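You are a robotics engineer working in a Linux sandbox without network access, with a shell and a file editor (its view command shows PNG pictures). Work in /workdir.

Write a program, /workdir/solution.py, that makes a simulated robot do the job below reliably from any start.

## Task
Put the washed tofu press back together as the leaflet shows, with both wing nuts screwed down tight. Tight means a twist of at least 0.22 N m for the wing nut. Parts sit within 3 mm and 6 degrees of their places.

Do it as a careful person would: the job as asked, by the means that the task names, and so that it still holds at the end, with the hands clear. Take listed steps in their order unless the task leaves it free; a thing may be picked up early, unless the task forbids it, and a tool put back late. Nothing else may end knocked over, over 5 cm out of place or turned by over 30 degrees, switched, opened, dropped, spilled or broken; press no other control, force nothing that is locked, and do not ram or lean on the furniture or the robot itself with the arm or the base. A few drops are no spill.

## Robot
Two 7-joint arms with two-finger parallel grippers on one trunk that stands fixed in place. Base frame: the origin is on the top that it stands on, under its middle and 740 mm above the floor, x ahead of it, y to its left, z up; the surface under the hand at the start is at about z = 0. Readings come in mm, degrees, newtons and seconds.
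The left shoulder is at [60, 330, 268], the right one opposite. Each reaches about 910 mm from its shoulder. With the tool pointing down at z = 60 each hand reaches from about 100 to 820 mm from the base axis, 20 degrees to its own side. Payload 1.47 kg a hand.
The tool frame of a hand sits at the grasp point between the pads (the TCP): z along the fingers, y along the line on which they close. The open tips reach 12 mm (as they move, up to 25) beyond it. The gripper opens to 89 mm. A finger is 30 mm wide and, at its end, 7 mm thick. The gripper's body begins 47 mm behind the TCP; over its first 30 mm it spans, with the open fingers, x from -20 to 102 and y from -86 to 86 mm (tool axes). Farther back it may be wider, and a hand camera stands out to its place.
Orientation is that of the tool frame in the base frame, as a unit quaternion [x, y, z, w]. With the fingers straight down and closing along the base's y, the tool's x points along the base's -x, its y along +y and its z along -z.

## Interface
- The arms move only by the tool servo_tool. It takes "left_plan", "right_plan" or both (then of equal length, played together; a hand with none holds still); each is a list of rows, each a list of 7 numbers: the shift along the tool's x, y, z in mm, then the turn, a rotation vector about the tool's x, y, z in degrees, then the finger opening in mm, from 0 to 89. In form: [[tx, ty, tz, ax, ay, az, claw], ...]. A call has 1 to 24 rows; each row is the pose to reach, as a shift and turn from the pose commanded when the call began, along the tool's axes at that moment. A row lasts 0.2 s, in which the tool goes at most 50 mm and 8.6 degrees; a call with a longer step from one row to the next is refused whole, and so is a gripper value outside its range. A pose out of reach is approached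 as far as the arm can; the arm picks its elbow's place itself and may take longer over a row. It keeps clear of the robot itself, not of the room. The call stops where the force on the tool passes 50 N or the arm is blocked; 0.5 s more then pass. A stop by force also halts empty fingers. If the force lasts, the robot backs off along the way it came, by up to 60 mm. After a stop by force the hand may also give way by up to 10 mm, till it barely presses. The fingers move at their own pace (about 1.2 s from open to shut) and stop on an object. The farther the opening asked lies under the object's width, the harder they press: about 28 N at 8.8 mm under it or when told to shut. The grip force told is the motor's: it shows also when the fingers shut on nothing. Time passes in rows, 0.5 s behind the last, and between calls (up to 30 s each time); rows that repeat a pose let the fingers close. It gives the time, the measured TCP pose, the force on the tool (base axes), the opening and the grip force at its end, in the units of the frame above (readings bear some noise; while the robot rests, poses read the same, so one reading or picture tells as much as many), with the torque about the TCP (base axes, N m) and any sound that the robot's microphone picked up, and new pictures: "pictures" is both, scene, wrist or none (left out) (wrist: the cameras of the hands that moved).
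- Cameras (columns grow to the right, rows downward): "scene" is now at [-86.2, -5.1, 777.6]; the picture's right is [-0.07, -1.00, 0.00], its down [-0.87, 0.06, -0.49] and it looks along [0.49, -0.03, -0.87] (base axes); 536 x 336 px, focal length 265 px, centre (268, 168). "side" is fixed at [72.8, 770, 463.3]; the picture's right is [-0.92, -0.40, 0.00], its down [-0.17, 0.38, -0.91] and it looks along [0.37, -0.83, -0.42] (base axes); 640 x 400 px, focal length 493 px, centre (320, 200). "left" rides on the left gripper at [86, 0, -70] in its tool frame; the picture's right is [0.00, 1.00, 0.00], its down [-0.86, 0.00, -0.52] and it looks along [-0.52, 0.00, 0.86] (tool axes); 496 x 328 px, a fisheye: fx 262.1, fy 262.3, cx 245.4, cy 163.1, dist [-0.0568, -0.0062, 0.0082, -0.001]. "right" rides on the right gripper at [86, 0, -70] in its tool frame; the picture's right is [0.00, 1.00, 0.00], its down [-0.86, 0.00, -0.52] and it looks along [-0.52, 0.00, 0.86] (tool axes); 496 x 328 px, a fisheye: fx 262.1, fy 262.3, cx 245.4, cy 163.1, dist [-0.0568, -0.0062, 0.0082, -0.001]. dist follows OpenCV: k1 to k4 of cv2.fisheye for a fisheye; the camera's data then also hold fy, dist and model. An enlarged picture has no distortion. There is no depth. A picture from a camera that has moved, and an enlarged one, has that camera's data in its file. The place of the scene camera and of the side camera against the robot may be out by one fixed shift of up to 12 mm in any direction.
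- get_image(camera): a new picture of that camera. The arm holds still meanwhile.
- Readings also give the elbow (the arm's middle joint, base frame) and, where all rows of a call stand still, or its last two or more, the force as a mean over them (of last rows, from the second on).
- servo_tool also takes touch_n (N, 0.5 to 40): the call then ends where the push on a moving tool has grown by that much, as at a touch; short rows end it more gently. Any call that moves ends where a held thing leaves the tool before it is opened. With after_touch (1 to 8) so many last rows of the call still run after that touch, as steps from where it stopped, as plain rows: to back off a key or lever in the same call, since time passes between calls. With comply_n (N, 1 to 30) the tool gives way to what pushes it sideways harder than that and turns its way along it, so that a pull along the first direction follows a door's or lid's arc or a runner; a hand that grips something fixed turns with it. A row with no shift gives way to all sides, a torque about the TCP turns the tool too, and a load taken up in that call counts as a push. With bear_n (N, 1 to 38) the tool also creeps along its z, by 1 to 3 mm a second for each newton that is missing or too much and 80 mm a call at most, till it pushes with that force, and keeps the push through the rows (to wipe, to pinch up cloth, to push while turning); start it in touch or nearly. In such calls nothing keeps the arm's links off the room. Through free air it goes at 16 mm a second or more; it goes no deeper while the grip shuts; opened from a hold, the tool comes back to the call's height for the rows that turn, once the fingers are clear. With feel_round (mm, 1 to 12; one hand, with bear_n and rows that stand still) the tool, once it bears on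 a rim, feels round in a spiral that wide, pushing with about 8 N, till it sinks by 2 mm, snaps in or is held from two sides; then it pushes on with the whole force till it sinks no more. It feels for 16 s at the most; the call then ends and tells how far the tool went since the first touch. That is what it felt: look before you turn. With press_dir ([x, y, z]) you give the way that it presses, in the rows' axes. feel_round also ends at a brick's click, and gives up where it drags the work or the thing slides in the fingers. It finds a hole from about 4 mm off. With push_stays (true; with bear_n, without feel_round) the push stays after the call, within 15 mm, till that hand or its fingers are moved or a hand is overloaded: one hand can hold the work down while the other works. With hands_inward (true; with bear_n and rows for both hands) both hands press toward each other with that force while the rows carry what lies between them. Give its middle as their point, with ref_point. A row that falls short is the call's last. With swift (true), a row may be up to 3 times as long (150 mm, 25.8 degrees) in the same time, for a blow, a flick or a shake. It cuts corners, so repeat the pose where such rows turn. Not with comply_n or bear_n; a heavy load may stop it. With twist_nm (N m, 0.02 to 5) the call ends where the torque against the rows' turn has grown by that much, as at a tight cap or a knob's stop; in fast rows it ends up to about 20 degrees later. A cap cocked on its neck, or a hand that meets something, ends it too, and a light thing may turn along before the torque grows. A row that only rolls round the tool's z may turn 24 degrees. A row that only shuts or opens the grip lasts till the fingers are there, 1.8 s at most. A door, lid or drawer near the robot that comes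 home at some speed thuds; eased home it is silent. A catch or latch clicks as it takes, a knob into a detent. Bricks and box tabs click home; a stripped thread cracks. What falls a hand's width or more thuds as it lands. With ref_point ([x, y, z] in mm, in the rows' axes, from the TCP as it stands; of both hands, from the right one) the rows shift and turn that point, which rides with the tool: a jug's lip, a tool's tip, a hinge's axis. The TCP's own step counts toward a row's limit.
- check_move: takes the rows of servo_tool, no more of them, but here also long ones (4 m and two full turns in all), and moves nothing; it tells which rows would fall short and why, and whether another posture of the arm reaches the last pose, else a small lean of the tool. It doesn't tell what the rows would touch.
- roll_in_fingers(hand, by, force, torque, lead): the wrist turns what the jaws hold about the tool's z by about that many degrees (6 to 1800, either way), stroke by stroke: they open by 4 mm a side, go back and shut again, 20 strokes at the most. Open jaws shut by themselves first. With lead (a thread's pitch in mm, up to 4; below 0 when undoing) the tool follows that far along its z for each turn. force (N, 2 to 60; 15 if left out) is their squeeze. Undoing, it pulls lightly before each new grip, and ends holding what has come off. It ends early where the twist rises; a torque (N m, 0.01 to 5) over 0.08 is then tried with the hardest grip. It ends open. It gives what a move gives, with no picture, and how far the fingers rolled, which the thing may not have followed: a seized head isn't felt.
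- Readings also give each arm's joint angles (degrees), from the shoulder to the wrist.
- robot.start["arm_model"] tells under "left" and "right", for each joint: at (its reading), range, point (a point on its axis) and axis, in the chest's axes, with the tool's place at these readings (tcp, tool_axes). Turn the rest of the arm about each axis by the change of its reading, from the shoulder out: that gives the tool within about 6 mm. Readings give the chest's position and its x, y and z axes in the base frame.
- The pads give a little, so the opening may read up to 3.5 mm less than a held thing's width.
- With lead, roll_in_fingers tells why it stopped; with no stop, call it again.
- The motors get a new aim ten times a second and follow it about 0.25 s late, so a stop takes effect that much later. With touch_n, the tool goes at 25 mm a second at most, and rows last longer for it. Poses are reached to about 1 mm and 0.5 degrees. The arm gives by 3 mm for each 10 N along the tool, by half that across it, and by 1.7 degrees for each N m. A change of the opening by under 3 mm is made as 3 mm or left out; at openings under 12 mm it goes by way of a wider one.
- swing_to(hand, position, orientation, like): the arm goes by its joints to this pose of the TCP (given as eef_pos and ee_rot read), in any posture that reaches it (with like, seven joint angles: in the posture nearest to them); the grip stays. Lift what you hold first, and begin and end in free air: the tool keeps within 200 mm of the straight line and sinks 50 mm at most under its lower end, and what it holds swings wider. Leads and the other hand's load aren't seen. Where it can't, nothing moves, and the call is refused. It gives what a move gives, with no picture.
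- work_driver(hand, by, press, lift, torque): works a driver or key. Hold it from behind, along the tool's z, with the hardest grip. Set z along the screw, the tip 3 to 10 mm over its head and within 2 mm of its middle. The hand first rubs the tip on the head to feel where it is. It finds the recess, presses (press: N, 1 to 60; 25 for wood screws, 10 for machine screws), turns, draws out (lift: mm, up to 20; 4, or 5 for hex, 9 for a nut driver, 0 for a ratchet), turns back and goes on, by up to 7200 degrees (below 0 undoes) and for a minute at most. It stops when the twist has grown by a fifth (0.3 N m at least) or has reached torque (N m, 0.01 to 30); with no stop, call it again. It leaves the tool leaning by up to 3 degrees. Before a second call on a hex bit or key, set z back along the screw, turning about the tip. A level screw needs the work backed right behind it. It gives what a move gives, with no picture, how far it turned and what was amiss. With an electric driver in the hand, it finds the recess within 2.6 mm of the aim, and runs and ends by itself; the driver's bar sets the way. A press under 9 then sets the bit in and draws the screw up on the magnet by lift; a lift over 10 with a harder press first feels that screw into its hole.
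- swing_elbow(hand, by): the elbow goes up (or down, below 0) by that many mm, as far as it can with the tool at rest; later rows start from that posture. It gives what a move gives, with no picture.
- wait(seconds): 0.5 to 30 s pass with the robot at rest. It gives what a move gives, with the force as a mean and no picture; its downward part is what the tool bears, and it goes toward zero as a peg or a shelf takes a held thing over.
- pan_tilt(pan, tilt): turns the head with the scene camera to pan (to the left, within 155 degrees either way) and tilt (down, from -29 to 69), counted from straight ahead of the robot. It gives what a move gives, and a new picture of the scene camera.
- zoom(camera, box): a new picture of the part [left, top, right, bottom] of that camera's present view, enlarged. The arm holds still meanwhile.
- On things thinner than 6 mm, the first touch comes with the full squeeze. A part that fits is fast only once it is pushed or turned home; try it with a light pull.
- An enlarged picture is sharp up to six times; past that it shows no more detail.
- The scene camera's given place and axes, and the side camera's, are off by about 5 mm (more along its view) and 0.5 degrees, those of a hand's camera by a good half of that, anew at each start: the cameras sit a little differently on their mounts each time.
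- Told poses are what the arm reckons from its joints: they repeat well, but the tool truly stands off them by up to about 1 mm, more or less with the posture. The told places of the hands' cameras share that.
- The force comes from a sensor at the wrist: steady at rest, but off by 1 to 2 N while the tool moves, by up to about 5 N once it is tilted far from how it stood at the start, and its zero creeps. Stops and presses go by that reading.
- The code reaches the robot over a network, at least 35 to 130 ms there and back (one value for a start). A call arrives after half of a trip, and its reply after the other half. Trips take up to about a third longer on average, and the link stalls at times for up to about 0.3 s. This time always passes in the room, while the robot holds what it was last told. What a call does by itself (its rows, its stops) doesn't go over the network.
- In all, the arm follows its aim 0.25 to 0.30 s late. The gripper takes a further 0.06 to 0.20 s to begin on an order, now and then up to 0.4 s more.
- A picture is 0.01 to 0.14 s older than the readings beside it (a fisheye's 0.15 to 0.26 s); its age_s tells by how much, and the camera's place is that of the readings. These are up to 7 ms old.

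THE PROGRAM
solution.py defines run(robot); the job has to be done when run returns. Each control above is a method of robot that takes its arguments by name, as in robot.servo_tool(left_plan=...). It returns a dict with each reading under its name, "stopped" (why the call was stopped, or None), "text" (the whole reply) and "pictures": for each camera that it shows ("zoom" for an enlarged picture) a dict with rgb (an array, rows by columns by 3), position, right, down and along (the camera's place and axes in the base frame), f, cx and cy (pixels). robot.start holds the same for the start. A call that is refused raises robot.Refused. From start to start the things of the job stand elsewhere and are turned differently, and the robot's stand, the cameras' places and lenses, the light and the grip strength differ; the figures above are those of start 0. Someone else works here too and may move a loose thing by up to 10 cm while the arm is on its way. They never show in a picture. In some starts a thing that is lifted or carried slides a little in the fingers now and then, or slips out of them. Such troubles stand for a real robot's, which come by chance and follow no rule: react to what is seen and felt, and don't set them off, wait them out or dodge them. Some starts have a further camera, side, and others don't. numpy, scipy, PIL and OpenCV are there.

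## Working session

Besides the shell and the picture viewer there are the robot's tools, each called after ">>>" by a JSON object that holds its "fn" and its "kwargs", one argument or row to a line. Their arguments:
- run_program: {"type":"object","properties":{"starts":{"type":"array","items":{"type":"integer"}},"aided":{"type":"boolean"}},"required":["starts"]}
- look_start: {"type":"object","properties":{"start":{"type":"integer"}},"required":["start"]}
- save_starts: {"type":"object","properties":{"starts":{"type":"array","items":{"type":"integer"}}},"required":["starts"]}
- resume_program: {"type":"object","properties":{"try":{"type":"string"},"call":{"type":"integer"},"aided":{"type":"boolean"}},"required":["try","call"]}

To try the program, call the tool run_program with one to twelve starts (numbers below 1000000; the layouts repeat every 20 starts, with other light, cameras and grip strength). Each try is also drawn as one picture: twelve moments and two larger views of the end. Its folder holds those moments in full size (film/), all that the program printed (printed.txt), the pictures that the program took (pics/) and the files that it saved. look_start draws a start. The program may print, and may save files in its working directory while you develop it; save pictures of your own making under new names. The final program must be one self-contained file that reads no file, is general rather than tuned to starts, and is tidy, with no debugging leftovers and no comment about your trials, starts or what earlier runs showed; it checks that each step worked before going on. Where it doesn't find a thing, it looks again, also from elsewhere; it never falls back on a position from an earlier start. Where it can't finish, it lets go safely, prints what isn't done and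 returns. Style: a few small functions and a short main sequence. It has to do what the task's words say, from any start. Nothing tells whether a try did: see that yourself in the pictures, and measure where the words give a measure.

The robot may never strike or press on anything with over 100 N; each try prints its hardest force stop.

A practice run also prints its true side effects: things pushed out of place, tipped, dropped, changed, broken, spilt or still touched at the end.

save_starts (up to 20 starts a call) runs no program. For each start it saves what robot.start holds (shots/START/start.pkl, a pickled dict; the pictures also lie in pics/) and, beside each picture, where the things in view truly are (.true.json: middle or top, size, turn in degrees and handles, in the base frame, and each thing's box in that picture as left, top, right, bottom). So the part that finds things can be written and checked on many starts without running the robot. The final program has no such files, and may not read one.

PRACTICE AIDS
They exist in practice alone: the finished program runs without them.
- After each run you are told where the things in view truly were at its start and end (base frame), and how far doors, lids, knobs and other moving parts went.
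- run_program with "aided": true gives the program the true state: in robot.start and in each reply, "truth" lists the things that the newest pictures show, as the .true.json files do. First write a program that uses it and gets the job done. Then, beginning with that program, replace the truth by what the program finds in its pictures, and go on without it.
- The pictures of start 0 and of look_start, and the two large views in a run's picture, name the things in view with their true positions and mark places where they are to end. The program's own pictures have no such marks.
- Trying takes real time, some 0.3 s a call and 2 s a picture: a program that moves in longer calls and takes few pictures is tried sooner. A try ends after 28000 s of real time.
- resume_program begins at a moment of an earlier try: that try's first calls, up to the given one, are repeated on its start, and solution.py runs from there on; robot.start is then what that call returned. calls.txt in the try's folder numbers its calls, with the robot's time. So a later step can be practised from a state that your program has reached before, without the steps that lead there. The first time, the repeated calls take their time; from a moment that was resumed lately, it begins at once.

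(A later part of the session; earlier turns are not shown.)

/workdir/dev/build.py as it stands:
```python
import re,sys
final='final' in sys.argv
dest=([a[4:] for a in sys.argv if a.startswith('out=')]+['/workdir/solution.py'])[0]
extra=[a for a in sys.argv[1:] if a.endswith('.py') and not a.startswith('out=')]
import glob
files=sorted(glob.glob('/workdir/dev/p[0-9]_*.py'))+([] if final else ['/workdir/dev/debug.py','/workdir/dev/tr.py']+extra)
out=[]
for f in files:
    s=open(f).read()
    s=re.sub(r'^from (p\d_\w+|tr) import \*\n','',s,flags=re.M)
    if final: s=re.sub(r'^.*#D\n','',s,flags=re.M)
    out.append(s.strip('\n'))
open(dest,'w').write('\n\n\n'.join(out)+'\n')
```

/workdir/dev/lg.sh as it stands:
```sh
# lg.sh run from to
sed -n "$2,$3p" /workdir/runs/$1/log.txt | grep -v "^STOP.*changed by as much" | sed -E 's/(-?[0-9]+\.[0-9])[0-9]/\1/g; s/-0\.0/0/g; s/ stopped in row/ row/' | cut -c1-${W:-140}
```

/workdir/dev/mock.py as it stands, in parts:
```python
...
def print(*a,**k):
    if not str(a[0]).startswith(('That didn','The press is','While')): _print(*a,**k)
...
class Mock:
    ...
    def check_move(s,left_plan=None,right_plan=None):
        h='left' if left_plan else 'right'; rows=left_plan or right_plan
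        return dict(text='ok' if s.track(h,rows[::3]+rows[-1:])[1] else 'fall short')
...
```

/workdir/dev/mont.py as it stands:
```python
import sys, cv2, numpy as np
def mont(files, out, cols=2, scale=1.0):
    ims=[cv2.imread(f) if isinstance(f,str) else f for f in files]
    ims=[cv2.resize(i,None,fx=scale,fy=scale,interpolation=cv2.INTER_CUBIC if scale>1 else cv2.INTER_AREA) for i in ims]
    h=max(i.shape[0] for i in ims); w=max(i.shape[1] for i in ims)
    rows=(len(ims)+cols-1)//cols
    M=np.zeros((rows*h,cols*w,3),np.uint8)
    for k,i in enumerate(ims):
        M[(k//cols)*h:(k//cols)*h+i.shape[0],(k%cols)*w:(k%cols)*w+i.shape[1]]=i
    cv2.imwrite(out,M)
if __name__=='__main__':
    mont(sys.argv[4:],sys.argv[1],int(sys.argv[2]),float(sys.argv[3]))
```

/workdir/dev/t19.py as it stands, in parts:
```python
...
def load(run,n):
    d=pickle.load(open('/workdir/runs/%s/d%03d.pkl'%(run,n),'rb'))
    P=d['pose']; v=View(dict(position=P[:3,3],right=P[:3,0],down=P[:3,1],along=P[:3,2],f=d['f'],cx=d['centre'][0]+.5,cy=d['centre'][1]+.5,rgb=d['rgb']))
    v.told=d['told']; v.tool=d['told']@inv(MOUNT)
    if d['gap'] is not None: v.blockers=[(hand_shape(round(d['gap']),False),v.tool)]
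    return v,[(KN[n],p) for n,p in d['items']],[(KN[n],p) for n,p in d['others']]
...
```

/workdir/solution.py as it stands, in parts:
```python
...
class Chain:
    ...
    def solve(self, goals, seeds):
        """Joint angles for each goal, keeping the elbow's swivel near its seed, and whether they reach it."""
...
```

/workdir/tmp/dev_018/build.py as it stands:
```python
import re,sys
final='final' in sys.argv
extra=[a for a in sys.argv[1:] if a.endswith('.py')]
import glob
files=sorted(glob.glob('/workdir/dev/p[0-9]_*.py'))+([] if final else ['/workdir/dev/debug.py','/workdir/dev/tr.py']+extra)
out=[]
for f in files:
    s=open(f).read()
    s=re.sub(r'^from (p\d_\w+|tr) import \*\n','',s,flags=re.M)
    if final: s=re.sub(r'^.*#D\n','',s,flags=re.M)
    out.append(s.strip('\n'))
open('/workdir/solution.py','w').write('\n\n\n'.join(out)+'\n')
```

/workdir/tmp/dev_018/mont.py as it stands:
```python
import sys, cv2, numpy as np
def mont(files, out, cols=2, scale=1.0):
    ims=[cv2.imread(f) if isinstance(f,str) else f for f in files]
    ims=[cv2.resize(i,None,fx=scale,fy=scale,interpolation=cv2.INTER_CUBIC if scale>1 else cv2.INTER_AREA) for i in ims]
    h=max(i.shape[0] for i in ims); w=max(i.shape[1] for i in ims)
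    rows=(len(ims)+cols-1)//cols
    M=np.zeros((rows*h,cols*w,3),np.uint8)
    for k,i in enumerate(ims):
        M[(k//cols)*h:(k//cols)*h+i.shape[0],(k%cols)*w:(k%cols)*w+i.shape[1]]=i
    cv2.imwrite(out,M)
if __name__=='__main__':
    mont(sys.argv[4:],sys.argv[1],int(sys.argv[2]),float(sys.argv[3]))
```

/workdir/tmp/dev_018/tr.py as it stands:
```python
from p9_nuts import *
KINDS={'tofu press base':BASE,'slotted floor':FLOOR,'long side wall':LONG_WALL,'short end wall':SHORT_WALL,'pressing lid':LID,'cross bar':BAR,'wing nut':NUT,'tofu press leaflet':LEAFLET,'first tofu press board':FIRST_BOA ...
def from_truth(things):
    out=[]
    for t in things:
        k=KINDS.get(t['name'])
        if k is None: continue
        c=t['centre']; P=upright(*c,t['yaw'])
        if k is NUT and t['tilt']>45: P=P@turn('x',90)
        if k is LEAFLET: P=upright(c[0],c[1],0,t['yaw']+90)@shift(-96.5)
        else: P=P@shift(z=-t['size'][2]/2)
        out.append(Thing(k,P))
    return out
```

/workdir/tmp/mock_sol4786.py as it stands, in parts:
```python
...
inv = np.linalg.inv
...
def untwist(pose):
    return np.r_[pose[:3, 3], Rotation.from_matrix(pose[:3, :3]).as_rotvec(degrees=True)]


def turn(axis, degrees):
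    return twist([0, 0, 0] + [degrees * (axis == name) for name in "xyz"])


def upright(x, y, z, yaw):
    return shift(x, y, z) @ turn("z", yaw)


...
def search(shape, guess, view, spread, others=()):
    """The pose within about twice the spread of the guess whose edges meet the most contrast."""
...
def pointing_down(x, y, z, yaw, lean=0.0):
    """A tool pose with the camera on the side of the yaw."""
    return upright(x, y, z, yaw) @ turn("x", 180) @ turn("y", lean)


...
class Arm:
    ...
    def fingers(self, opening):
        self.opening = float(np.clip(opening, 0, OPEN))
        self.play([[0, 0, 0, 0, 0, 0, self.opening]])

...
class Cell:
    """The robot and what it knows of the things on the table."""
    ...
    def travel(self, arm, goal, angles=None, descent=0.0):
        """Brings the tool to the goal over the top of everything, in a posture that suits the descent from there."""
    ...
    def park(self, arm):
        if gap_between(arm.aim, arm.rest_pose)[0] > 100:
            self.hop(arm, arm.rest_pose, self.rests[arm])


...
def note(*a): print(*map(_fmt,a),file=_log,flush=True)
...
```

```bash
cd /workdir; for r in 7 10; do echo == $r; n=$(grep -n "^steps" runs/022_start$r/log.txt | head -1 | cut -d: -f1); sed -n "$((n-6)),\$p" runs/022_start$r/log.txt | grep -v "^  step" | sed -E 's/stopped in row ([0-9]+) \((.)[a-z]+ hand\): the torque[a-z ]*/ST\1\2/; s/stopped in row/row/' | cut -c1-150; done
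```

```text
== 7
steps 0.00 [0.00 0.01 0.01 0.05 0.08 0.08 0.08 0.08 0.09 0.10] 120.52
#134 nut 0.88 118.49 [0.08 -1.06 -0.99 0.26 -1.25 3.10]
SAVED state9 nut t 1110.70
#135 nut 0.80 118.10 [-0.01 -1.09 0.38 -0.58 -0.55 -2.03]
turn 119.59 0.19 ST5r146.60 28.00 [0.10 -0.10 -0.30] [-0.23 -0.04  0.17] 16.80
STOP t 1124.70 row 2 (right hand): the held thing left the tool; the commanded pose is now the measured one
steps 0.01 [0.00 -0.01 0.00 -0.01 0.00 0.00 0.05 -0.01 0.00 0.06 0.00 0.03 0.02 0.10 0.75] 59.63
#136 nut 0.78 118.26 [-1.26 0.95 0.17 -0.38 0.64 1.23]
#137 nut 0.81 118.90 [-0.43 -0.64 0.41 -0.11 -0.69 -2.10]
turn 113.98 0.19 ST5r148.00 29.20 [0.30 -0.40 0.30] [-0.13 -0.05  0.07] 16.80
STOP t 1159.20 row 2 (right hand): the held thing left the tool; the commanded pose is now the measured one
steps 0.01 [0.00 0.00 0.00 -0.01 0.00 0.04 0.00 0.05 0.00 0.05 0.11 0.01 0.04 0.00 0.03 0.00] 60.57
#138 nut 0.89 119.33 [-0.88 0.85 0.43 -0.51 0.16 1.31]
turn 81.71 0.19 ST4r148.30 63.50 [0.00 -0.30 -0.10] [-0.12 -0.04  0.04] 17.20
steps 0.01 [0.00 0.09 0.18 0.22] 40.54
#139 nut 0.77 119.15 [0.15 0.06 -0.18 0.03 0.62 0.31]
#140 nut 0.85 118.60 [0.44 -0.54 0.33 -0.82 -0.14 -1.06]
turn 87.18 0.20 ST5r147.10 60.20 [-2.90 -0.60 0.60] [-0.14  0.    0.21] 20.00
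STOP t 1206.90 row 3 (right hand): the held thing left the tool; the commanded pose is now the measured one
STOP t 1208.40 row 3 (right hand): the held thing left the tool; the commanded pose is now the measured one
STOP t 1210.10 row 3 (right hand): the held thing left the tool; the commanded pose is now the measured one
steps 0.01 [0.00 0.27 0.07 0.26 0.19 0.64] 37.54
#141 nut 0.86 118.99 [2.32 1.21 0.39 0.18 0.79 5.23]
#142 nut 0.09 118.66 [-0.10 1.02 -0.50 0.05 -0.27 8.85]
#143 nut 0.24 115.31 [-0.55 -8.77 -3.85 4.38 -3.84 159]
#144 base 0.59 [4.36 -8.05 0.48 0.21 -0.24 -4.37]
#145 nut 0.80 119.90 [-0.00 -0.91 -0.17 0.36 -0.08 -0.89]
turn 63.29 0.20 ST4r148.30 85.40 [0.00 0.60 -0.20] [-0.1  -0.04  0.01] 16.80
STOP t 1247.50 row 3 (right hand): the held thing left the tool; the commanded pose is now the measured one
steps 0.01 [0.00 0.00 0.01 0.01 0.02 0.00 0.04 0.08 0.00 0.01 0.05 -0.01 0.02 0.10 0.01 0.04] 65.06
#146 nut 0.85 119.17 [-2.10 0.70 -0.73 0.23 0.95 2.11]
turn 207.35 0.20 ST5r148.00 -54.70 [1.90 0.70 0.20] [-0.14 -0.04  0.3 ] 20.00
STOP t 1267.60 row 3 (right hand): the held thing left the tool; the commanded pose is now the measured one
STOP t 1269.00 row 3 (right hand): the held thing left the tool; the commanded pose is now the measured one
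STOP t 1274.00 row 3 (right hand): the held thing left the tool; the commanded pose is now the measured one
steps -0.01 [0.00 0.01 0.03 0.03 0.12 0.02 0.08 0.01 0.04 0.02 0.06 0.02 0.08 0.67] 56.81
#147 nut 0.84 119.84 [1.64 1.57 0.67 -0.21 -1.24 -0.04]
#148 nut 0.87 117.97 [-2.03 -0.02 -1.07 -0.09 -0.78 3.83]
turn 80.83 0.20 ST5r147.40 63.60 [-1.10 0.00 0.10] [-0.14 -0.04  0.17] 20.40
STOP t 1301.90 row 3 (right hand): the held thing left the tool; the commanded pose is now the measured one
steps 0.01 [0.00 0.00 0.53] 34.67
#149 nut 0.81 119.00 [0.52 1.25 1.03 0.01 1.15 4.91]
#150 nut 0.27 119.10 [1.71 0.45 -0.74 0.57 -0.17 14.86]
#151 nut 0.40 116.06 [2.04 -3.77 -3.78 2.71 -0.88 178]
#152 base 0.72 [1.98 -4.49 -0.62 -0.05 0.23 -2.82]
#153 nut 0.81 119.32 [0.91 -0.97 0.54 0.33 0.43 0.21]
turn 172.77 0.20 ST4r147.70 -21.60 [0.10 0.30 -0.50] [-0.07 -0.01  0.01] 19.20
STOP t 1333.20 row 3 (right hand): the held thing left the tool; the commanded pose is now the measured one
steps 0.02 [0.00 -0.01 -0.01 0.02 0.04 0.27 -0.01 0.08 0.53] 50.29
#154 nut 0.79 118.51 [1.68 1.01 -0.81 0.50 0.90 4.23]
== 10
steps 0.00 [0.00 0.01 0.02 0.02 0.02 0.01 0.02 0.02 0.01 0.02 0.07 0.01 0.06 0.01 0.01 0.09] 103.78
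#128 nut 0.88 117.37 [1.18 0.26 -1.92 0.37 0.90 3.37]
turn 135.28 0.10 ST5r146.60 10.00 [-0.30 1.00 0.20] [-0.11 -0.05  0.04] 20.10
steps 0.02 [0.00 0.08 -0.01 0.04 0.00 0.00 0.08 -0.02 0.56] 47.01
#129 nut 0.93 117.74 [0.22 -0.38 0.37 0.04 0.45 4.22]
SAVED state9 nut t 1115.00
#130 nut 0.89 118.46 [0.65 0.33 1.04 -1.10 -0.81 -1.63]
turn 207.57 0.19 ST5l147.00 59.80 [-0.50 0.70 1.30] [0.02 0.03 0.25] 17.30
STOP t 1136.70 row 2 (left hand): the held thing left the tool; the commanded pose is now the measured one
steps -0.02 [0.00 -0.01 0.02 0.11 -0.01 0.04 0.01 0.07 -0.01 0.07 -0.01 0.04 0.00 0.15 -0.01 0.05] 62.79
#131 nut 0.83 118.45 [-0.74 0.37 -0.01 -0.38 1.12 2.12]
turn 173.89 0.19 ST5l147.60 25.30 [0.10 0.50 0.80] [-0.06 -0.05  0.08] 18.00
steps -0.03 [0.00 0.18 0.23] 35.87
#132 nut 0.87 118.64 [0.20 -0.07 0.19 -0.41 0.96 -0.35]
#133 nut 0.88 118.41 [0.47 0.73 0.67 1.54 0.25 -0.40]
turn 119.23 0.19 ST5r147.40 26.00 [0.50 0.20 0.30] [-0.12 -0.1   0.46] 22.10
steps 0.02 [0.00 0.64] 32.64
#134 nut 0.93 118.11 [-0.22 -1.52 -0.30 0.06 -0.04 4.34]
#135 nut 0.85 118.28 [2.30 -0.33 -0.35 0.23 -0.21 0.05]
turn 164.76 0.20 ST5l147.60 16.00 [-0.80 -0.20 0.60] [-0.07  0.05  0.13] 18.70
STOP t 1223.90 row 3 (left hand): the held thing left the tool; the commanded pose is now the measured one
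STOP t 1227.50 row 3 (left hand): the held thing left the tool; the commanded pose is now the measured one
steps -0.02 [0.00 0.23 0.26 0.28 0.00 0.11 -0.01 0.05 0.13 0.00 0.02 0.10 0.00 0.03 0.00 0.05] 60.63
#136 nut 0.94 118.72 [-0.01 0.06 0.43 -0.19 0.09 2.51]
turn 133.64 0.20 ST6l147.60 -15.80 [-0.10 -0.20 0.80] [ 0.01 -0.01  0.17] 19.00
steps -0.01 [0.00 0.36] 35.46
#137 nut 0.88 118.73 [0.10 0.29 0.01 -0.05 0.42 1.32]
#138 nut 0.77 117.90 [-0.03 0.07 -0.20 0.19 0.44 -1.29]
turn 116.71 0.20 ST5r146.70 28.10 [1.10 -1.50 0.70] [-0.12 -0.07  0.43] 21.10
STOP t 1273.90 row 3 (right hand): the held thing left the tool; the commanded pose is now the measured one
steps 0.01 [0.00 0.39] 33.17
#139 nut 0.92 118.21 [0.14 -1.54 0.30 -0.06 -0.44 5.03]
#140 nut 0.42 115.98 [0.24 2.17 -2.75 0.82 -0.70 -1.72]
#141 nut 0.47 112.19 [4.42 1.74 -6.54 -0.30 1.77 -2.02]
#142 base 0.81 [-1.05 3.41 0.08 0.56 0.04 -3.08]
#143 nut 0.87 117.97 [-1.42 -2.03 -0.87 -0.71 0.29 -0.37]
turn 123.32 0.20 ST5l147.30 -23.10 [-0.30 0.10 0.60] [-0.02  0.05  0.14] 19.00
steps -0.02 [0.00 0.28 0.37] 33.63
#144 nut 0.89 118.84 [-0.46 0.58 0.87 0.01 0.35 2.03]
#145 nut 0.89 118.06 [0.87 3.57 -0.13 -0.74 0.06 2.07]
turn 115.06 0.20 ST5r147.50 31.40 [2.40 3.70 0.50] [-0.09 -0.1   0.42] 22.40
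steps 0.02 [0.00 0.56] 32.53
#146 nut 0.96 117.91 [-0.55 -2.60 -0.15 0.15 -0.35 5.47]
```

```bash
cd /workdir; for r in 15; do echo == $r; n=$(grep -n "^steps" runs/022_start$r/log.txt | sed -n 3p | cut -d: -f1); sed -n "$((n-22)),$((n+95))p" runs/022_start$r/log.txt | sed -E 's/stopped in row ([0-9]+) \((.)[a-z]+ hand\): the torque[a-z ]*/ST\1\2/; s/stopped in row/row/' | cut -c1-130; done
```

```text
== 15
  step 0.15 40.47 22.10 [3.80]
steps 0.01 [0.00 0.00 0.00 0.08 0.15] 40.47
#155 nut 0.89 117.97 [1.74 0.34 0.05 0.20 -1.08 3.08]
SAVED state11 nut t 1529.60
#156 nut 0.86 117.93 [0.31 -0.21 -0.04 0.95 -0.28 -0.48]
turn 101.38 0.19 ST7r147.10 72.50 [-0.20 0.30 -0.30] [-0.07 -0.02  0.  ] 24.80
  step -0.01 60.73 20.00 [0.10]
  step 0.02 62.92 20.00 [0.70]
  step 0.09 64.77 21.10 [2.60]
  step 0.18 66.50 22.10 [3.80]
  step 0.17 67.54 22.10 [3.90]
  step 0.18 68.57 22.10 [4.10]
  step 0.18 69.63 22.10 [3.90]
  step 0.17 70.33 22.10 [4.10]
  step 0.19 71.59 22.10 [4.10]
STOP t 1557.50 row 3 (right hand): the held thing left the tool; the commanded pose is now the measured one
  step 0.00 72.89 22.10 [0.10]
  step 0.00 74.98 22.10 [0.00]
  step 0.00 76.98 22.10 [0.00]
  step 0.00 78.73 22.10 [0.10]
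  step 0.00 80.98 21.10 [0.20]
  step 0.01 83.01 20.30 [0.10]
steps 0.01 [0.00 -0.01 0.02 0.09 0.18 0.17 0.18 0.18 0.17 0.19 0.00 0.00 0.00 0.00 0.00 0.01] 83.01
#157 nut 0.90 118.13 [-1.12 0.63 0.21 0.63 1.33 1.49]
#158 nut 0.89 117.92 [-0.56 0.28 -0.05 0.11 0.14 0.19]
turn 199.62 0.19 ST5r146.00 -53.20 [0.50 -0.30 0.00] [-0.11 -0.03  0.17] 18.40
  step 0.32 34.98 19.50 [7.40]
steps 0.01 [0.00 0.32] 34.98
#159 nut 0.90 118.11 [0.72 -0.31 0.18 0.13 -1.09 0.66]
#160 nut 0.84 118.12 [1.68 -0.06 -0.02 -0.29 0.46 1.08]
turn 228.07 0.20 ST5r146.50 -78.80 [0.20 0.40 -0.20] [-0.12  0.06  0.23] 18.90
  step -0.01 36.95 20.80 [0.00]
  step 0.00 38.91 22.70 [2.00]
  step 0.05 40.61 21.10 [1.00]
  step 0.02 42.97 23.20 [1.20]
  step 0.09 44.57 21.10 [2.60]
  step 0.00 46.98 30.10 [0.00]
  step 0.00 48.98 20.80 [0.10]
  step 0.00 50.77 20.80 [0.30]
  step 0.13 52.82 22.10 [3.60]
STOP t 1617.00 row 3 (right hand): the held thing left the tool; the commanded pose is now the measured one
  step 0.00 54.93 28.00 [0.80]
  step 0.06 56.97 21.60 [1.60]
  step 0.12 57.80 18.90 [3.10]
  step 0.09 60.73 21.10 [2.80]
  step 0.01 62.22 24.00 [0.50]
  step 0.15 64.80 21.60 [3.00]
steps 0.01 [0.00 -0.01 0.00 0.05 0.02 0.09 0.00 0.00 0.00 0.13 0.00 0.06 0.12 0.09 0.01 0.15] 64.80
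#161 nut 0.90 117.98 [0.91 -0.43 -0.14 0.01 -0.22 4.14]
turn 194.41 0.20 ST5r146.80 -46.30 [0.00 0.30 0.20] [-0.11  0.05  0.06] 20.00
STOP t 1634.20 row 3 (right hand): the held thing left the tool; the commanded pose is now the measured one
  step -0.01 35.14 24.00 [0.50]
  step 0.00 36.80 30.40 [0.10]
  step 0.59 38.26 22.10 [14.00]
steps 0.01 [0.00 -0.01 0.00 0.59] 38.26
#162 nut 0.89 118.03 [0.81 -0.48 0.05 -0.04 -0.30 4.79]
#163 nut 0.91 118.17 [-1.75 1.10 0.06 -0.10 -0.20 -0.44]
turn 191.84 0.20 ST5r147.10 -45.20 [-1.50 0.60 -0.10] [-0.15  0.07  0.03] 20.30
  step 0.63 33.90 18.90 [20]
steps 0.02 [0.00 0.63] 33.90
#164 nut 0.92 118.66 [1.08 0.63 0.49 -0.52 -0.82 -0.68]
#165 nut 0.30 118.22 [2.88 -3.37 0.18 0.33 0.38 -6.14]
#166 nut 0.37 119.22 [3.37 -3.45 1.19 4.76 1.38 150]
#167 base 0.73 [-1.17 10.28 0.73 -0.19 0.11 -6.80]
#168 nut 0.86 119.12 [-1.73 0.57 0.19 -0.37 0.56 0.66]
turn 181.42 0.20 ST5r147.60 -32.00 [2.60 3.60 -0.10] [-0.15 -0.07  0.32] 21.10
STOP t 1682.60 row 3 (right hand): the held thing left the tool; the commanded pose is now the measured one
  step 0.13 34.62 22.10 [4.40]
STOP t 1683.80 row 3 (right hand): the held thing left the tool; the commanded pose is now the measured one
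  step 0.11 36.40 22.10 [3.60]
STOP t 1685.00 row 3 (right hand): the held thing left the tool; the commanded pose is now the measured one
  step -0.01 38.18 22.70 [1.00]
  step 0.02 39.97 21.10 [1.10]
  step 0.00 42.23 27.50 [1.20]
  step 0.05 43.86 20.80 [0.90]
  step 0.00 45.80 24.30 [0.30]
  step 0.04 48.07 20.80 [1.30]
  step 0.00 50.10 30.10 [0.70]
  step -0.01 52.30 27.20 [0.90]
  step 0.02 53.93 20.80 [0.40]
  step -0.01 55.88 30.40 [0.10]
  step 0.58 57.43 22.40 [17.50]
steps 0.02 [0.00 0.13 0.11 -0.01 0.02 0.00 0.05 0.00 0.04 0.00 -0.01 0.02 -0.01 0.58] 57.43
#169 nut 0.90 117.86 [4.38 -1.11 -1.26 -0.12 0.05 5.58]
#170 nut 0.13 119.61 [-0.53 -2.22 0.39 0.60 0.05 34]
#171 nut 0.22 117.99 [1.78 0.48 -1.22 -3.55 -1.95 65]
#172 base 0.13 [0.98 1.35 -0.49 -0.18 -0.01 -1.22]
#173 nut 0.28 119.20 [0.63 2.57 -0.03 0.63 0.01 -19.66]
#174 nut 0.35 120.02 [-0.97 3.75 0.79 3.18 0.54 157]
#175 base 0.08 [0.06 -0.83 -0.03 -0.06 0.01 -0.28]
#176 nut 0.13 120.58 [-0.51 1.04 1.35 -0.58 0.48 35]
#177 nut 0.19 123.35 [-3.06 0.51 4.12 -4.36 -0.40 31]
TROUBLE a wing nut is not on its stud
locate wing nut 0.56 [421 -18.39 5.84] 95.94 4.51
#178 pick_out
locate wing nut 0.61 [414 -11.28 7.96] -71.63 33.55
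#179 trace
locate wing nut 0.41 [507 153 11.21] 34.02 95.00
#180 pick_out
locate wing nut 0.69 [500 1.28 29] 138.27 112.70
#181 trace
SAVED state12 nut t 1754.00
#182 refind wing nut 0.45 [-5.70 -7.40 47 -87 -81 -48]
locate wing nut 0.50 [395 28 4.24] 69.73 5.54
#183 pick_out
locate wing nut 0.63 [423 35 87] 85.03 21.52
#184 trace
locate wing nut 0.55 [489 -19.08 18.39] 99.53 137.20
#185 pick_out
locate wing nut 0.50 [484 -7.70 28] -75.73 25.62
#186 trace
locate wing nut 0.00
#187 pick_out
locate wing nut 0.60 [517 -29 4.57] 63.94 26.60
#188 trace
locate wing nut 0.58 [22 -586 -1.29] 110.28 7.90
#189 pick_out
locate wing nut 0.61 [429 -34 5.03] 100.59 11.02
```

```bash
cd /workdir/runs/022_start15; ls | grep -v '^d[0-9]' ; ls film; ls pics | wc -l; awk 'NR>=935 && NR<=990' calls.txt | cut -c1-110 | awk 'NR%2==0'; ls /workdir/shots/15/pics
```

```text
calls.txt
film
film.png
log.txt
pics
printed.txt
solution.py
state1.pkl
state10.pkl
state11.pkl
state12.pkl
state13.pkl
state14.pkl
state15.pkl
state16.pkl
state17.pkl
state18.pkl
state19.pkl
state2.pkl
state20.pkl
state3.pkl
state4.pkl
state5.pkl
state6.pkl
state7.pkl
state8.pkl
state9.pkl
00_0s.png
01_54s.png
02_143s.png
03_251s.png
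04_391s.png
05_597s.png
06_867s.png
07_1016s.png
08_1270s.png
09_1648s.png
10_1930s.png
11_2317s.png
796
936 1367.8 s servo_tool
938 1369.0 s zoom
940 1372.2 s servo_tool
942 1376.7 s servo_tool
944 1378.0 s zoom
946 1381.9 s servo_tool
948 1386.4 s servo_tool
950 1389.0 s wait
952 1392.2 s servo_tool
954 1394.5 s servo_tool
956 1399.2 s servo_tool
958 1400.5 s zoom
960 1404.4 s servo_tool
962 1408.8 s servo_tool
964 1411.3 s wait
966 1414.5 s servo_tool
968 1416.9 s servo_tool
970 1422.4 s servo_tool
972 1423.8 s zoom
974 1427.9 s servo_tool
976 1433.2 s servo_tool
978 1436.0 s wait
980 1439.2 s servo_tool
982 1441.5 s servo_tool
984 1446.5 s servo_tool
986 1447.7 s zoom
988 1451.7 s servo_tool
990 1456.8 s servo_tool
000_left.json
000_left.png
000_left.true.json
000_right.json
000_right.png
000_right.true.json
000_scene.json
000_scene.png
000_scene.true.json
000_side.json
000_side.png
000_side.true.json
```

```bash
cd /workdir/runs/022_start15; python3 ../../dev/mont.py ../../tmp/m.png 2 1.2 film/07*.png film/08*.png film/09*.png film/06*.png; awk '$2>1130 && $2<1345' calls.txt | awk '{printf "%s:%s:%s ", $1,int($2),substr($4,1,3)}'
```

```text
801:1130:swi 802:1131:che 803:1131:ser 804:1134:ser 805:1135:wai 806:1135:zoo 807:1142:ser 808:1142:che 809:1143:ser 810:1146:swi 811:1146:che 812:1147:ser 813:1148:ser 814:1150:ser 815:1155:ser 816:1156:ser 817:1158:ser 818:1166:che 819:1168:ser 820:1173:swi 821:1178:swi 822:1178:che 823:1179:ser 824:1179:che 825:1180:wai 826:1180:zoo 827:1190:che 828:1191:ser 829:1193:swi 830:1193:che 831:1194:ser 832:1194:che 833:1205:ser 834:1206:che 835:1206:ser 836:1211:swi 837:1211:che 838:1212:ser 839:1213:ser 840:1216:ser 841:1219:ser 842:1220:ser 843:1222:ser 844:1224:che 845:1225:ser 846:1228:swi 847:1233:swi 848:1233:che 849:1234:ser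 850:1234:che 851:1236:ser 852:1238:wai 853:1238:zoo 854:1248:che 855:1250:ser 856:1254:swi 857:1260:swi 858:1260:che 859:1261:ser 860:1261:che 861:1263:ser 862:1266:ser 863:1269:ser 864:1270:ser 865:1271:ser 866:1273:ser 867:1274:ser 868:1274:che 869:1275:ser 870:1278:swi 871:1280:swi 872:1282:swi 873:1285:swi 874:1285:che 875:1288:ser 876:1290:ser 877:1292:ser 878:1293:ser 879:1295:ser 880:1295:che 881:1297:ser 882:1300:swi 883:1304:swi 884:1304:che 885:1306:ser 886:1307:che 887:1308:wai 888:1308:zoo 889:1310:che 890:1311:ser 891:1313:swi 892:1313:che 893:1314:ser 894:1314:che 895:1315:wai 896:1316:zoo 897:1317:che 898:1318:ser 899:1318:che 900:1320:ser 901:1323:ser 902:1326:ser 903:1327:ser 904:1328:ser 905:1330:ser 906:1331:ser 907:1331:che 908:1332:ser 909:1336:swi 910:1336:che 911:1337:ser 912:1339:wai 913:1339:zoo 914:1339:zoo 915:1341:ser 916:1344:swi 917:1344:che 
```

View /workdir/tmp/m.png

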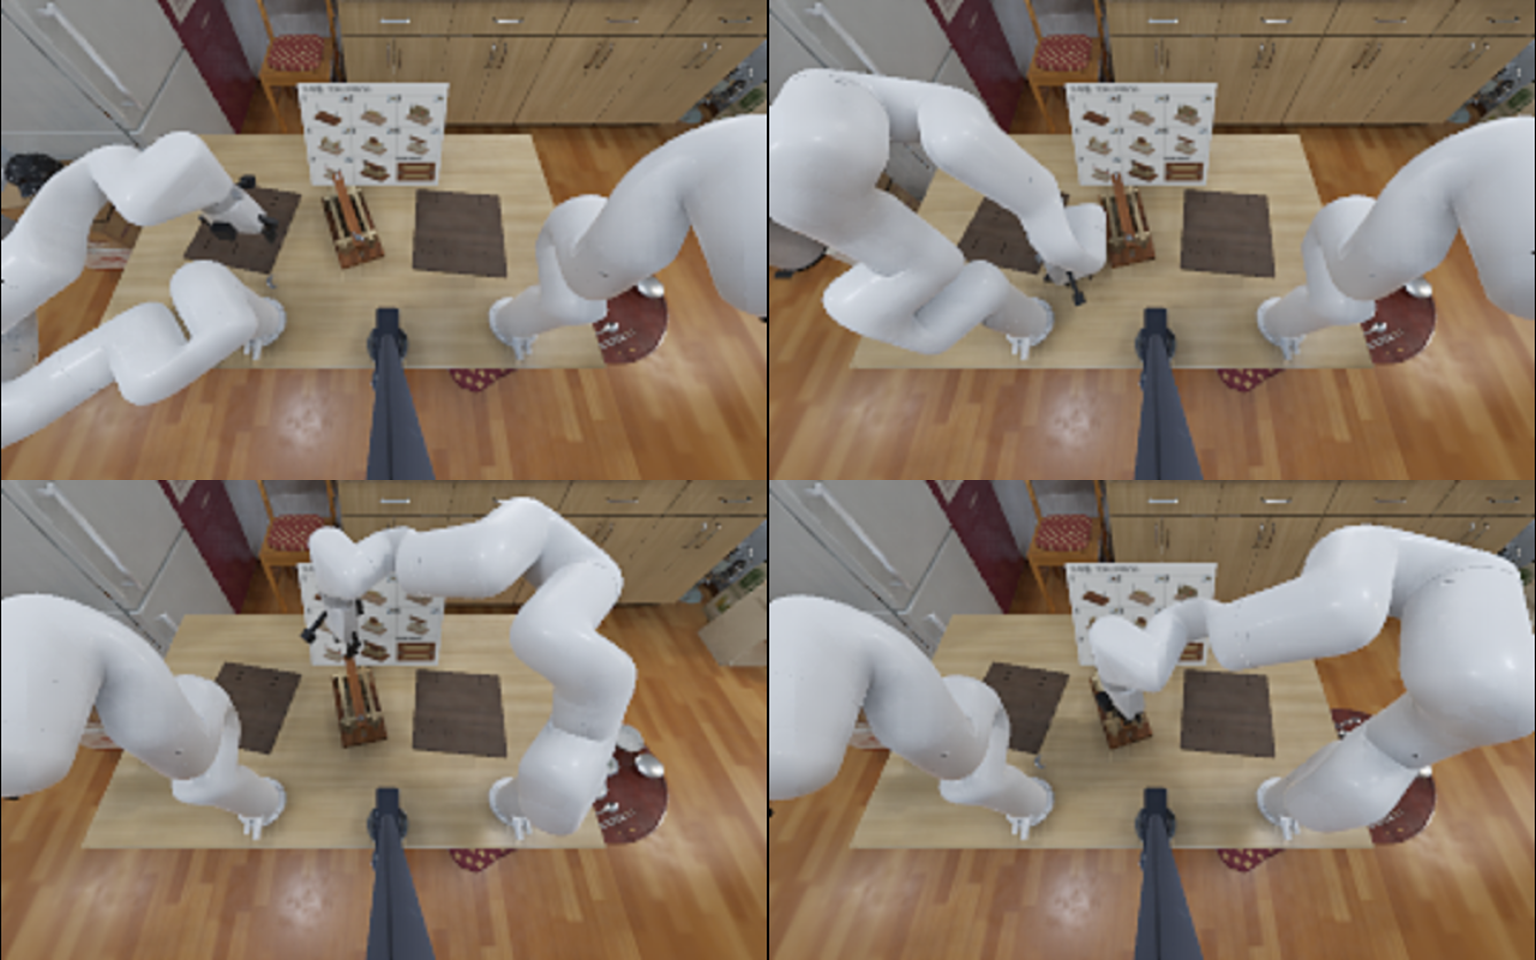

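```bash
cd /workdir/dev; cat > x6.py <<'E'
def leaned(x,y,z,heading,lean,spin=0):
    # wrist displaced towards the heading
    return upright(x,y,z,heading)@turn('y',lean)@turn('x',180)@turn('z',spin)
def probe(arm,poses):
    rows=[[*untwist(inv(arm.aim)@p),arm.opening] for p in poses]
    return arm.robot.check_move(**{arm.name+'_plan':np.array(rows).tolist()})['text']
def run(robot):
    cell=Cell(robot); L,R=cell.arms
    cell.park(R); 
    L.fingers(50); R.fingers(50)
    cell.travel(L,pointing_down(400,300,300,0))
    for az in (0,-60):
      for lean in (0,20,35,45,55):
        for spin in (0,180):
          for z in (25,100):
            c,s=np.cos(np.radians(az)),np.sin(np.radians(az))
            if spin==180 and (z==100 or az): continue
            poses=[leaned(60+300*c,330+300*s,300,az,0,spin*.45)]+[leaned(60+300*c,330+300*s,300,az,0,spin*.85)]+[leaned(60+r*c,330+r*s,z,az,lean,spin*.85) for r in range(270,60,-10)]
            note('L',az,lean,spin,z,probe(L,poses))
    cell.park(L)
    cell.travel(R,pointing_down(350,100,300,60))
    for (x,y) in ((57,227),(90,237),(140,264),(166,322),(91,145),(200,403)):
      for heading in (-90,-45,0):
        for lean in (0,20,35):
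            poses=[leaned(300,y-50,200,heading,lean)]+[leaned(x+d,y-d/4,25+d/2,heading,lean) for d in range(200,-1,-10)]
            note('R',x,y,heading,lean,probe(R,poses))
E
python3 build.py x6.py
```

```text
(no output)
```

>>> {"fn": "run_program", "kwargs": {
  "starts": [2]
}}

```text
start 2: the program ran to its end; ended at 26 s after 89 calls; force stops 0; side effects: none; picture: runs/023_start2/film.png
truly, at the start (base frame, mm): tofu press base middle [297.0, -13.0, 68.0], turned 158.0 degrees; slotted floor middle [246.0, 369.0, 19.0], turned -98.0 degrees; long side wall middle [338.0, 267.0, 38.0], turned -87.0 degrees; short end wall middle [220.0, -220.0, 36.0], turned 13.0 degrees; long side wall middle [418.0, 271.0, 38.0], turned -87.0 degrees; short end wall middle [234.0, -284.0, 36.0], turned 13.0 degrees; pressing lid middle [342.0, -368.0, 41.0], turned 113.0 degrees; cross bar middle [413.0, -274.0, 24.0], turned -77.0 degrees; wing nut middle [57.0, 227.0, 9.0], turned -156.0 degrees; wing nut middle [226.0, -350.0, 17.0], turned -30.0 degrees; tofu press leaflet middle [585.0, 10.0, 133.0], turned -90.0 degrees; first tofu press board middle [323.0, 266.0, 9.0], turned -87.0 degrees; second tofu press board middle [304.0, -298.0, 9.0], turned -77.0 degrees
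truly, at the end (base frame, mm): tofu press base middle [297.0, -13.0, 68.0], turned 158.0 degrees; slotted floor middle [246.0, 369.0, 19.0], turned -98.0 degrees; long side wall middle [338.0, 267.0, 38.0], turned -87.0 degrees; short end wall middle [220.0, -220.0, 36.0], turned 13.0 degrees; long side wall middle [418.0, 271.0, 38.0], turned -87.0 degrees; short end wall middle [234.0, -284.0, 36.0], turned 13.0 degrees; pressing lid middle [342.0, -368.0, 41.0], turned 113.0 degrees; cross bar middle [413.0, -274.0, 24.0], turned -77.0 degrees; wing nut middle [57.0, 227.0, 9.0], turned -156.0 degrees; wing nut middle [226.0, -350.0, 17.0], turned -30.0 degrees; tofu press leaflet middle [585.0, 10.0, 133.0], turned -90.0 degrees; first tofu press board middle [323.0, 266.0, 9.0], turned -87.0 degrees
```

```bash
cd /workdir/runs/023_start2; head -3 log.txt | cut -c1-700; echo; python3 - <<'E'
import re
for l in open('log.txt'):
    w=l.split()
    if w[0] not in 'LR': continue
    m=re.search(r'rows? (\d+)[^:]*:([^;.]*)',l)
    print(' '.join(w[:5]), ('%s %s'%(m.group(1),m.group(2)[:70]) if m else 'ok'), 'ALT' if 'nother posture' in l and 'no other' not in l else '')
E
```

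```text
L 0 0 0 25 left hand would fall short: row 13, 14, 15, 16, 17, 18, 19, 20, 21, 22, 23 (row 13: joint 4 at its end (1 is at the shoulder); short by 10.0 mm and 0.0 degrees; no clear posture reaches the last pose from here)
L 0 0 0 100 left hand would fall short: row 17, 18, 19, 20, 21, 22, 23 (row 17: joint 2, 4 at its end (1 is at the shoulder); short by 10.0 mm and 0.0 degrees; no clear posture reaches the last pose from here)
L 0 0 180 25 left hand would fall short: row 13, 14, 15, 16, 17, 18, 19, 20, 21, 22, 23 (row 13: joint 4 at its end (1 is at the shoulder); short by 9.0 mm and 0.0 degrees; no clear posture reaches the last pose from here)

L 0 0 0 25 13  joint 4 at its end (1 is at the shoulder) 
L 0 0 0 100 17  joint 2, 4 at its end (1 is at the shoulder) 
L 0 0 180 25 13  joint 4 at its end (1 is at the shoulder) 
L 0 20 0 25 21  the arm would meet the robot's body 
L 0 20 0 100 21  the arm would meet the robot's body 
L 0 20 180 25 18  the arm would meet the robot's body 
L 0 35 0 25 22  the arm would meet the robot's body 
L 0 35 0 100 20  the arm would meet the robot's body 
L 0 35 180 25 20  the arm would meet the robot's body 
L 0 45 0 25 22  the arm would meet the robot's body 
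L 0 45 0 100 21  the arm would meet the robot's body 
L 0 45 180 25 20  the arm would meet the robot's body 
L 0 55 0 25 21  the arm would meet the robot's body 
L 0 55 0 100 21  the arm would meet the robot's body 
L 0 55 180 25 19  the arm would meet the robot's body 
L -60 0 0 25 13  joint 4 at its end (1 is at the shoulder) 
L -60 0 0 100 17  joint 2, 4 at its end (1 is at the shoulder) 
L -60 20 0 25 22  joint 4 at its end (1 is at the shoulder) 
L -60 20 0 100 21  the arm would meet the robot's body 
L -60 35 0 25 22  the arm would meet the robot's body 
L -60 35 0 100 21  the arm would meet the robot's body 
L -60 45 0 25 22  the arm would meet the robot's body 
L -60 45 0 100 21  the arm would meet the robot's body 
L -60 55 0 25 22  the arm would meet the robot's body 
L -60 55 0 100 21  the arm would meet the robot's body 
R 57 227 -90 0 19  the arm would meet the robot's body 
R 57 227 -90 20 ok 
R 57 227 -90 35 ok 
R 57 227 -45 0 19  the arm would meet the robot's body 
R 57 227 -45 20 ok 
R 57 227 -45 35 ok 
R 57 227 0 0 17  the arm would meet the robot's body 
R 57 227 0 20 18  the arm would meet the robot's body 
R 57 227 0 35 18  the arm would meet the robot's body 
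R 90 237 -90 0 15  the arm would meet the other arm 
R 90 237 -90 20 ok 
R 90 237 -90 35 ok 
R 90 237 -45 0 15  the arm would meet the other arm 
R 90 237 -45 20 22  the arm would meet the robot's body 
R 90 237 -45 35 22  the arm would meet the robot's body 
R 90 237 0 0 15  the arm would meet the other arm 
R 90 237 0 20 19  the arm would meet the robot's body 
R 90 237 0 35 20  the arm would meet the robot's body 
R 140 264 -90 0 17  the arm would meet the other arm 
R 140 264 -90 20 22  the arm would meet the robot's body 
R 140 264 -90 35 21  the arm would meet the robot's body 
R 140 264 -45 0 17  the arm would meet the other arm 
R 140 264 -45 20 ok 
R 140 264 -45 35 ok 
R 140 264 0 0 17  the arm would meet the other arm 
R 140 264 0 20 22  the arm would meet the robot's body 
R 140 264 0 35 22  the arm would meet the robot's body 
R 166 322 -90 0 15  the arm would meet the other arm 
R 166 322 -90 20 19  the arm would meet the robot's body 
R 166 322 -90 35 19  the arm would meet the robot's body 
R 166 322 -45 0 15  the arm would meet the other arm 
R 166 322 -45 20 22  the arm would meet the robot's body 
R 166 322 -45 35 22  the arm would meet the robot's body 
R 166 322 0 0 15  the arm would meet the other arm 
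R 166 322 0 20 ok 
R 166 322 0 35 1  the arm is stretched ALT
R 91 145 -90 0 ok 
R 91 145 -90 20 ok 
R 91 145 -90 35 ok 
R 91 145 -45 0 ok 
R 91 145 -45 20 ok 
R 91 145 -45 35 ok 
R 91 145 0 0 ok 
R 91 145 0 20 ok 
R 91 145 0 35 ok 
R 200 403 -90 0 1  the arm is stretched 
R 200 403 -90 20 18  the arm would meet the other arm 
R 200 403 -90 35 22  the arm would meet the robot's body 
R 200 403 -45 0 1  the arm is stretched 
R 200 403 -45 20 2  the arm is stretched ALT
R 200 403 -45 35 2  the arm is stretched ALT
R 200 403 0 0 1  the arm is stretched 
R 200 403 0 20 1  the arm is stretched 
R 200 403 0 35 1  the arm is stretched 
```

```bash
cd /workdir; n=$(grep -n "SAVED.*cross bar" runs/022_start5/log.txt | head -1 | cut -d: -f1); W=150 bash dev/lg.sh 022_start5 $((n)) $((n+32)); echo; n=$(grep -n "held up" runs/022_start2/log.txt | head -1 | cut -d: -f1); W=260 bash dev/lg.sh 022_start2 $((n-16)) $((n+22)); grep -h SHORT runs/022*/log.txt | cut -c1-250
```

```text
SAVED state7 cross bar t 606.0
#127 refind wing nut 0.8 [0.5 -4.1 -1.8 -3.1 0.0 -1.9]
nudge wing nut 17.4 left [80 234 9.0] [98 -45] 36.0 [116 25 32 153 153 -45 -119]
TROUBLE the left arm has no free way
#128 refind wing nut 0.8 [0.1 -4.0 0.0 0 0.0 -2.1]
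nudge wing nut 21.3 left [80 234 9.0] [98 -45] 36.0 [153 23 -10.5 151 171 -41 -144]
swing refused [130 -75 -19.9 144 -20 108 40] [153 0.0 -10.7 153 169 -62 -144]
swing refused [130 -75 -19.9 144 -20 108 40] [142 -37 -15.3 149 74 23 -52]
swing refused [133 -55 -15.8 146 30 67 -8.0] [142 -37 -15.3 149 74 23 -52]
swing refused [134 -45 -14.0 147 53 47 -31] [142 -37 -15.3 149 74 23 -52]
TROUBLE the left arm finds no way: it found no way there; nothing moved
nudge wing nut 23.3 right [80 234 9.0] [47 -50] 36.0 [128 55 -32 83 166 -33 79]
TROUBLE the left arm has no free way
nudge wing nut 23.9 right [80 234 9.0] [-9.9 -22] 36.0 [76 36 0.0 105 54 46 59]
TROUBLE the left arm has no free way
nudge wing nut 24.4 right [80 234 9.0] [-9.9 -22] 36.0 [36 47 45 109 9.3 31 86]
TROUBLE the left arm has no free way
nudge wing nut 24.7 right [80 234 9.0] [47 -50] 36.0 [134 59 -46 83 -171 -32 61]
TROUBLE the left arm has no free way
nudge wing nut 26.4 left [80 234 9.0] [47 -50] 36.0 [161 -25 -50 175 -33 64 8.3]
TROUBLE the left arm has no free way
nudge wing nut 27.0 left [80 234 9.0] [98 -45] 36.0 [116 25 32 153 153 -45 -119]
TROUBLE the left arm has no free way
nudge wing nut 27.2 right [80 234 9.0] [-1.7 -51] 36.0 [38 44 47 117 -112 18.5 -4.8]
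TROUBLE the left arm has no free way
nudge wing nut 28.9 left [80 234 9.0] [47 -50] 36.0 [81 -26 50 177 12.5 57 -26]
TROUBLE the left arm has no free way
nudge wing nut 29.3 left [80 234 9.0] [-9.9 -22] 36.0 [148 -80 -99 158 123 -73 -88]
TROUBLE the left arm has no free way
nudge wing nut 29.8 left [80 234 9.0] [47 -50] 36.0 [120 -18.6 0 177 -12.0 57 -7.6]
TROUBLE the left arm has no free way

swing refused [-2.9 -12.3 -2.8 146 -126 -24 44] [18.6 -9.8 -3.7 141 -85 1.8 42]
#16 hold 0.9 [0.5 0.0 0 0.2 -0.4 0.2]
#17 base 0.8 [0.7 0.6 0.2 0.0 0.0 0.2]
error [-0.8 -0.3 126 0.4 -0.8 -0.1]
SHORT left 5.7 1.7 [53 6.7 2.5 140 -3.0 32 36] t: 182.4
left_eef_pos: [304.7, -17.7, 66.5]
left_ee_rot: [0.92, -0.17, 0.01, 0.05]
left_force: [0.4, 0.7, 7.5]
left_wrist_torque: [-0.3, -0.6, 0.0]
left_
SHORT left 4.8 1.6 [52 -0.4 3.3 136 -1.0 44 34] t: 184.4
left_eef_pos: [303.9, -17.6, 125.9]
left_ee_rot: [0.92, -0.1, 0.08, 01]
left_force: [-0.1, 0.1, -0.2]
left_wrist_torque: [0, 0, 0]
l
TROUBLE the left hand was held up: out of reach
swing refused [52 -5.6 3.6 132 -0.5 53 34] [-77 -11.8 30 146 -171 -44 104]
swing refused [-10.6 -8.6 15.0 139 -85 4.9 68] [-77 -11.8 30 146 -171 -44 104]
swing refused [-10.6 -8.6 15.0 139 -85 4.9 68] [-44 -10.2 23 142 -128 -19.7 86]
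plan slotted floor left 16.2 [-24 0.0 23 180 0.0 0.0] [-11.8 9.4 -30 148 -169 -25 -73] False
#18 refind slotted floor 1.0 [-0.3 0.1 -0.2 0.0 0.0 0.1]
plan slotted floor left 16.8 [-30 0.0 23 180 0.0 0.0] [-10.7 10.0 -30 147 -168 -25 -73] False
down None [-0.4 -1.3 0.0]
grip 58.0 [-0.1 -0.6 1.6]
swing refused [-108 -29 53 139 -154 -62 -94] [5.6 -16.8 50 138 15.8 54 24]
swing refused [-108 -29 53 139 -154 -62 -94] [-51 -23 52 138 -69 -3.9 -35]
HEARD t 232.4 heard: thud
STOP t 232.4 stopped (left hand): the held thing left the tool; the commanded pose is now the measured one
TROUBLE the slotted floor slipped out
locate slotted floor 0.9 [256 469 1.2] 163.2 0.3
#19 pick_out
plan slotted floor left 11.5 [-5.4 0.0 25 178 0.0 23] [-29 -8.5 0.4 165 -17.6 36 150] False
#20 refind slotted floor 1.0 [0.9 0.0 -1.4 -0.1 -0.3 -0.1]
plan slotted floor left 15.3 [-24 0.0 26 180 0.0 0.0] [-73 -17.9 52 170 35 25 108] False
down None [0.4 0.3 0.2]
grip 58.0 [-0.4 0.3 1.7]
#21 hold 0.9 [0.0 0.0 -2.6 0 3.6 0.0]
#22 base 0.9 [0.4 -0.1 0 0.0 0 0.0]
SHORT left 5.73 1.70 [53 6.70 2.50 140 -3.00 32 36] t: 182.4
SHORT left 4.81 1.68 [52 -0.40 3.30 136 -1.00 44 34] t: 184.4
SHORT right 43.02 0.25 [56 75 41 20 -19.40 93 -102] t: 315.6
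```

```bash
cd /workdir/dev; python3 build.py; cat > t20.py <<'E'
import pickle,os,types
os.chdir('/workdir/tmp')
exec(open('/workdir/solution.py').read())
st=pickle.load(open('/workdir/shots/2/start.pkl','rb'))
cell=Cell(types.SimpleNamespace(start=st)); L=cell.arms[0]; ch=L.chain
print(st['arm_model']['left']['range'])
ch.limits=np.array(st['arm_model']['left']['range'],float); ch.limits[3,1]=230
for z in (25,45,100):
  for r in (160,180,200,220,240):
    g=pointing_down(60+r,330,z,0); out=[]
    for j3 in (0,30,50,70,90,110,130):
        a,ok=ch.solve(g[None],np.array([[-j3,-10,j3,160,0,50,0.]]))
        out.append('%4d,%4d,%4d,%4d%s'%(a[0,1],a[0,2],a[0,3],a[0,4],' ' if ok[0] else 'x'))
    print(z,r,' | '.join(out))
E
python3 t20.py
```

```text
[[-175.0, 175.0], [-116.0, 118.0], [-175.0, 175.0], [-3.0, 181.0], [-175.0, 175.0], [-95.0, 178.0], [-175.0, 175.0]]
25 160  -46,   0, 191,   0  |  -46,  29, 190,  35  |  -50,  48, 188,  54  |  -59,  65, 186,  69  |  -73,  78, 185,  79  |   60, 113, 186, -70  |   50, 130, 188, -55 
25 180  -34,   0, 187,   0  |  -35,  29, 185,  33  |  -39,  48, 183,  52  |  -49,  65, 182,  67  |  -64,  76, 180,  77  |   50, 113, 181, -68  |   40, 130, 183, -53 
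25 200  -27,   0, 182,   0  |  -28,  29, 181,  31  |  -32,  48, 180,  48  |  -41,  65, 178,  63  |  -55,  76, 176,  74  |   42, 113, 178, -64  |   32, 130, 179, -49 
25 220  -21,   0, 179,   0  |  -22,  29, 178,  27  |  -26,  48, 176,  43  |  -34,  66, 174,  59  |  -47,  76, 173,  71  |   35, 112, 174, -60  |   26, 129, 176, -45 
25 240  -16,   0, 175,   0  |  -17,  29, 174,  22  |  -20,  49, 173,  38  |  -28,  66, 171,  53  |  -40,  77, 169,  66  |   29, 112, 171, -54  |   21, 129, 173, -39 
45 160  -57,   0, 190,   0  |  -58,  29, 189,  32  |  -63,  48, 187,  51  |  -74,  64, 186,  65  |  -88,  75, 184,  75  |   74, 115, 185, -66  |   63, 130, 187, -52 
45 180  -44,   0, 186,   0  |  -46,  29, 185,  32  |  -51,  48, 183,  50  |  -63,  63, 181,  64  |  -77,  73, 180,  73  |   64, 115, 181, -65  |   52, 130, 183, -51 
45 200  -35,   0, 182,   0  |  -37,  29, 181,  30  |  -42,  48, 179,  47  |  -54,  63, 177,  62  |  -68,  73, 176,  72  |   55, 114, 177, -63  |   43, 130, 179, -49 
45 220  -28,   0, 178,   0  |  -30,  29, 177,  27  |  -35,  48, 176,  44  |  -46,  64, 174,  59  |  -60,  73, 172,  69  |   47, 114, 173, -60  |   36, 130, 175, -45 
45 240  -22,   0, 174,   0  |  -24,  29, 174,  24  |  -29,  48, 172,  40  |  -39,  65, 170,  55  |  -52,  74, 169,  67  |   40, 113, 170, -57  |   29, 129, 172, -41 
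100 160  -71,   0, 184,   0  |  -75,  28, 183,  28  |  -83,  44, 181,  44  |  -95,  55, 179,  55  | -106,  60, 178,  61  |   96, 124, 179, -55  |   84, 134, 181, -45 
100 180  -60,   0, 181,   0  |  -64,  28, 180,  28  |  -72,  45, 178,  45  |  -85,  56, 176,  56  |  -97,  61, 175,  62  |   86, 123, 176, -56  |   73, 133, 178, -46 
100 200  -51,   0, 178,   0  |  -55,  28, 177,  27  |  -63,  45, 175,  44  |  -76,  57, 173,  56  |  -88,  62, 172,  62  |   77, 121, 173, -57  |   64, 132, 175, -45 
100 220  -43,   0, 175,   0  |  -47,  29, 174,  26  |  -55,  46, 172,  43  |  -68,  58, 170,  55  |  -80,  63, 169,  62  |   69, 120, 170, -56  |   56, 132, 172, -44 
100 240  -36,   0, 171,   0  |  -40,  29, 170,  24  |  -48,  46, 169,  41  |  -61,  59, 167,  54  |  -73,  65, 165,  62  |   62, 119, 167, -55  |   49, 131, 168, -42 
```

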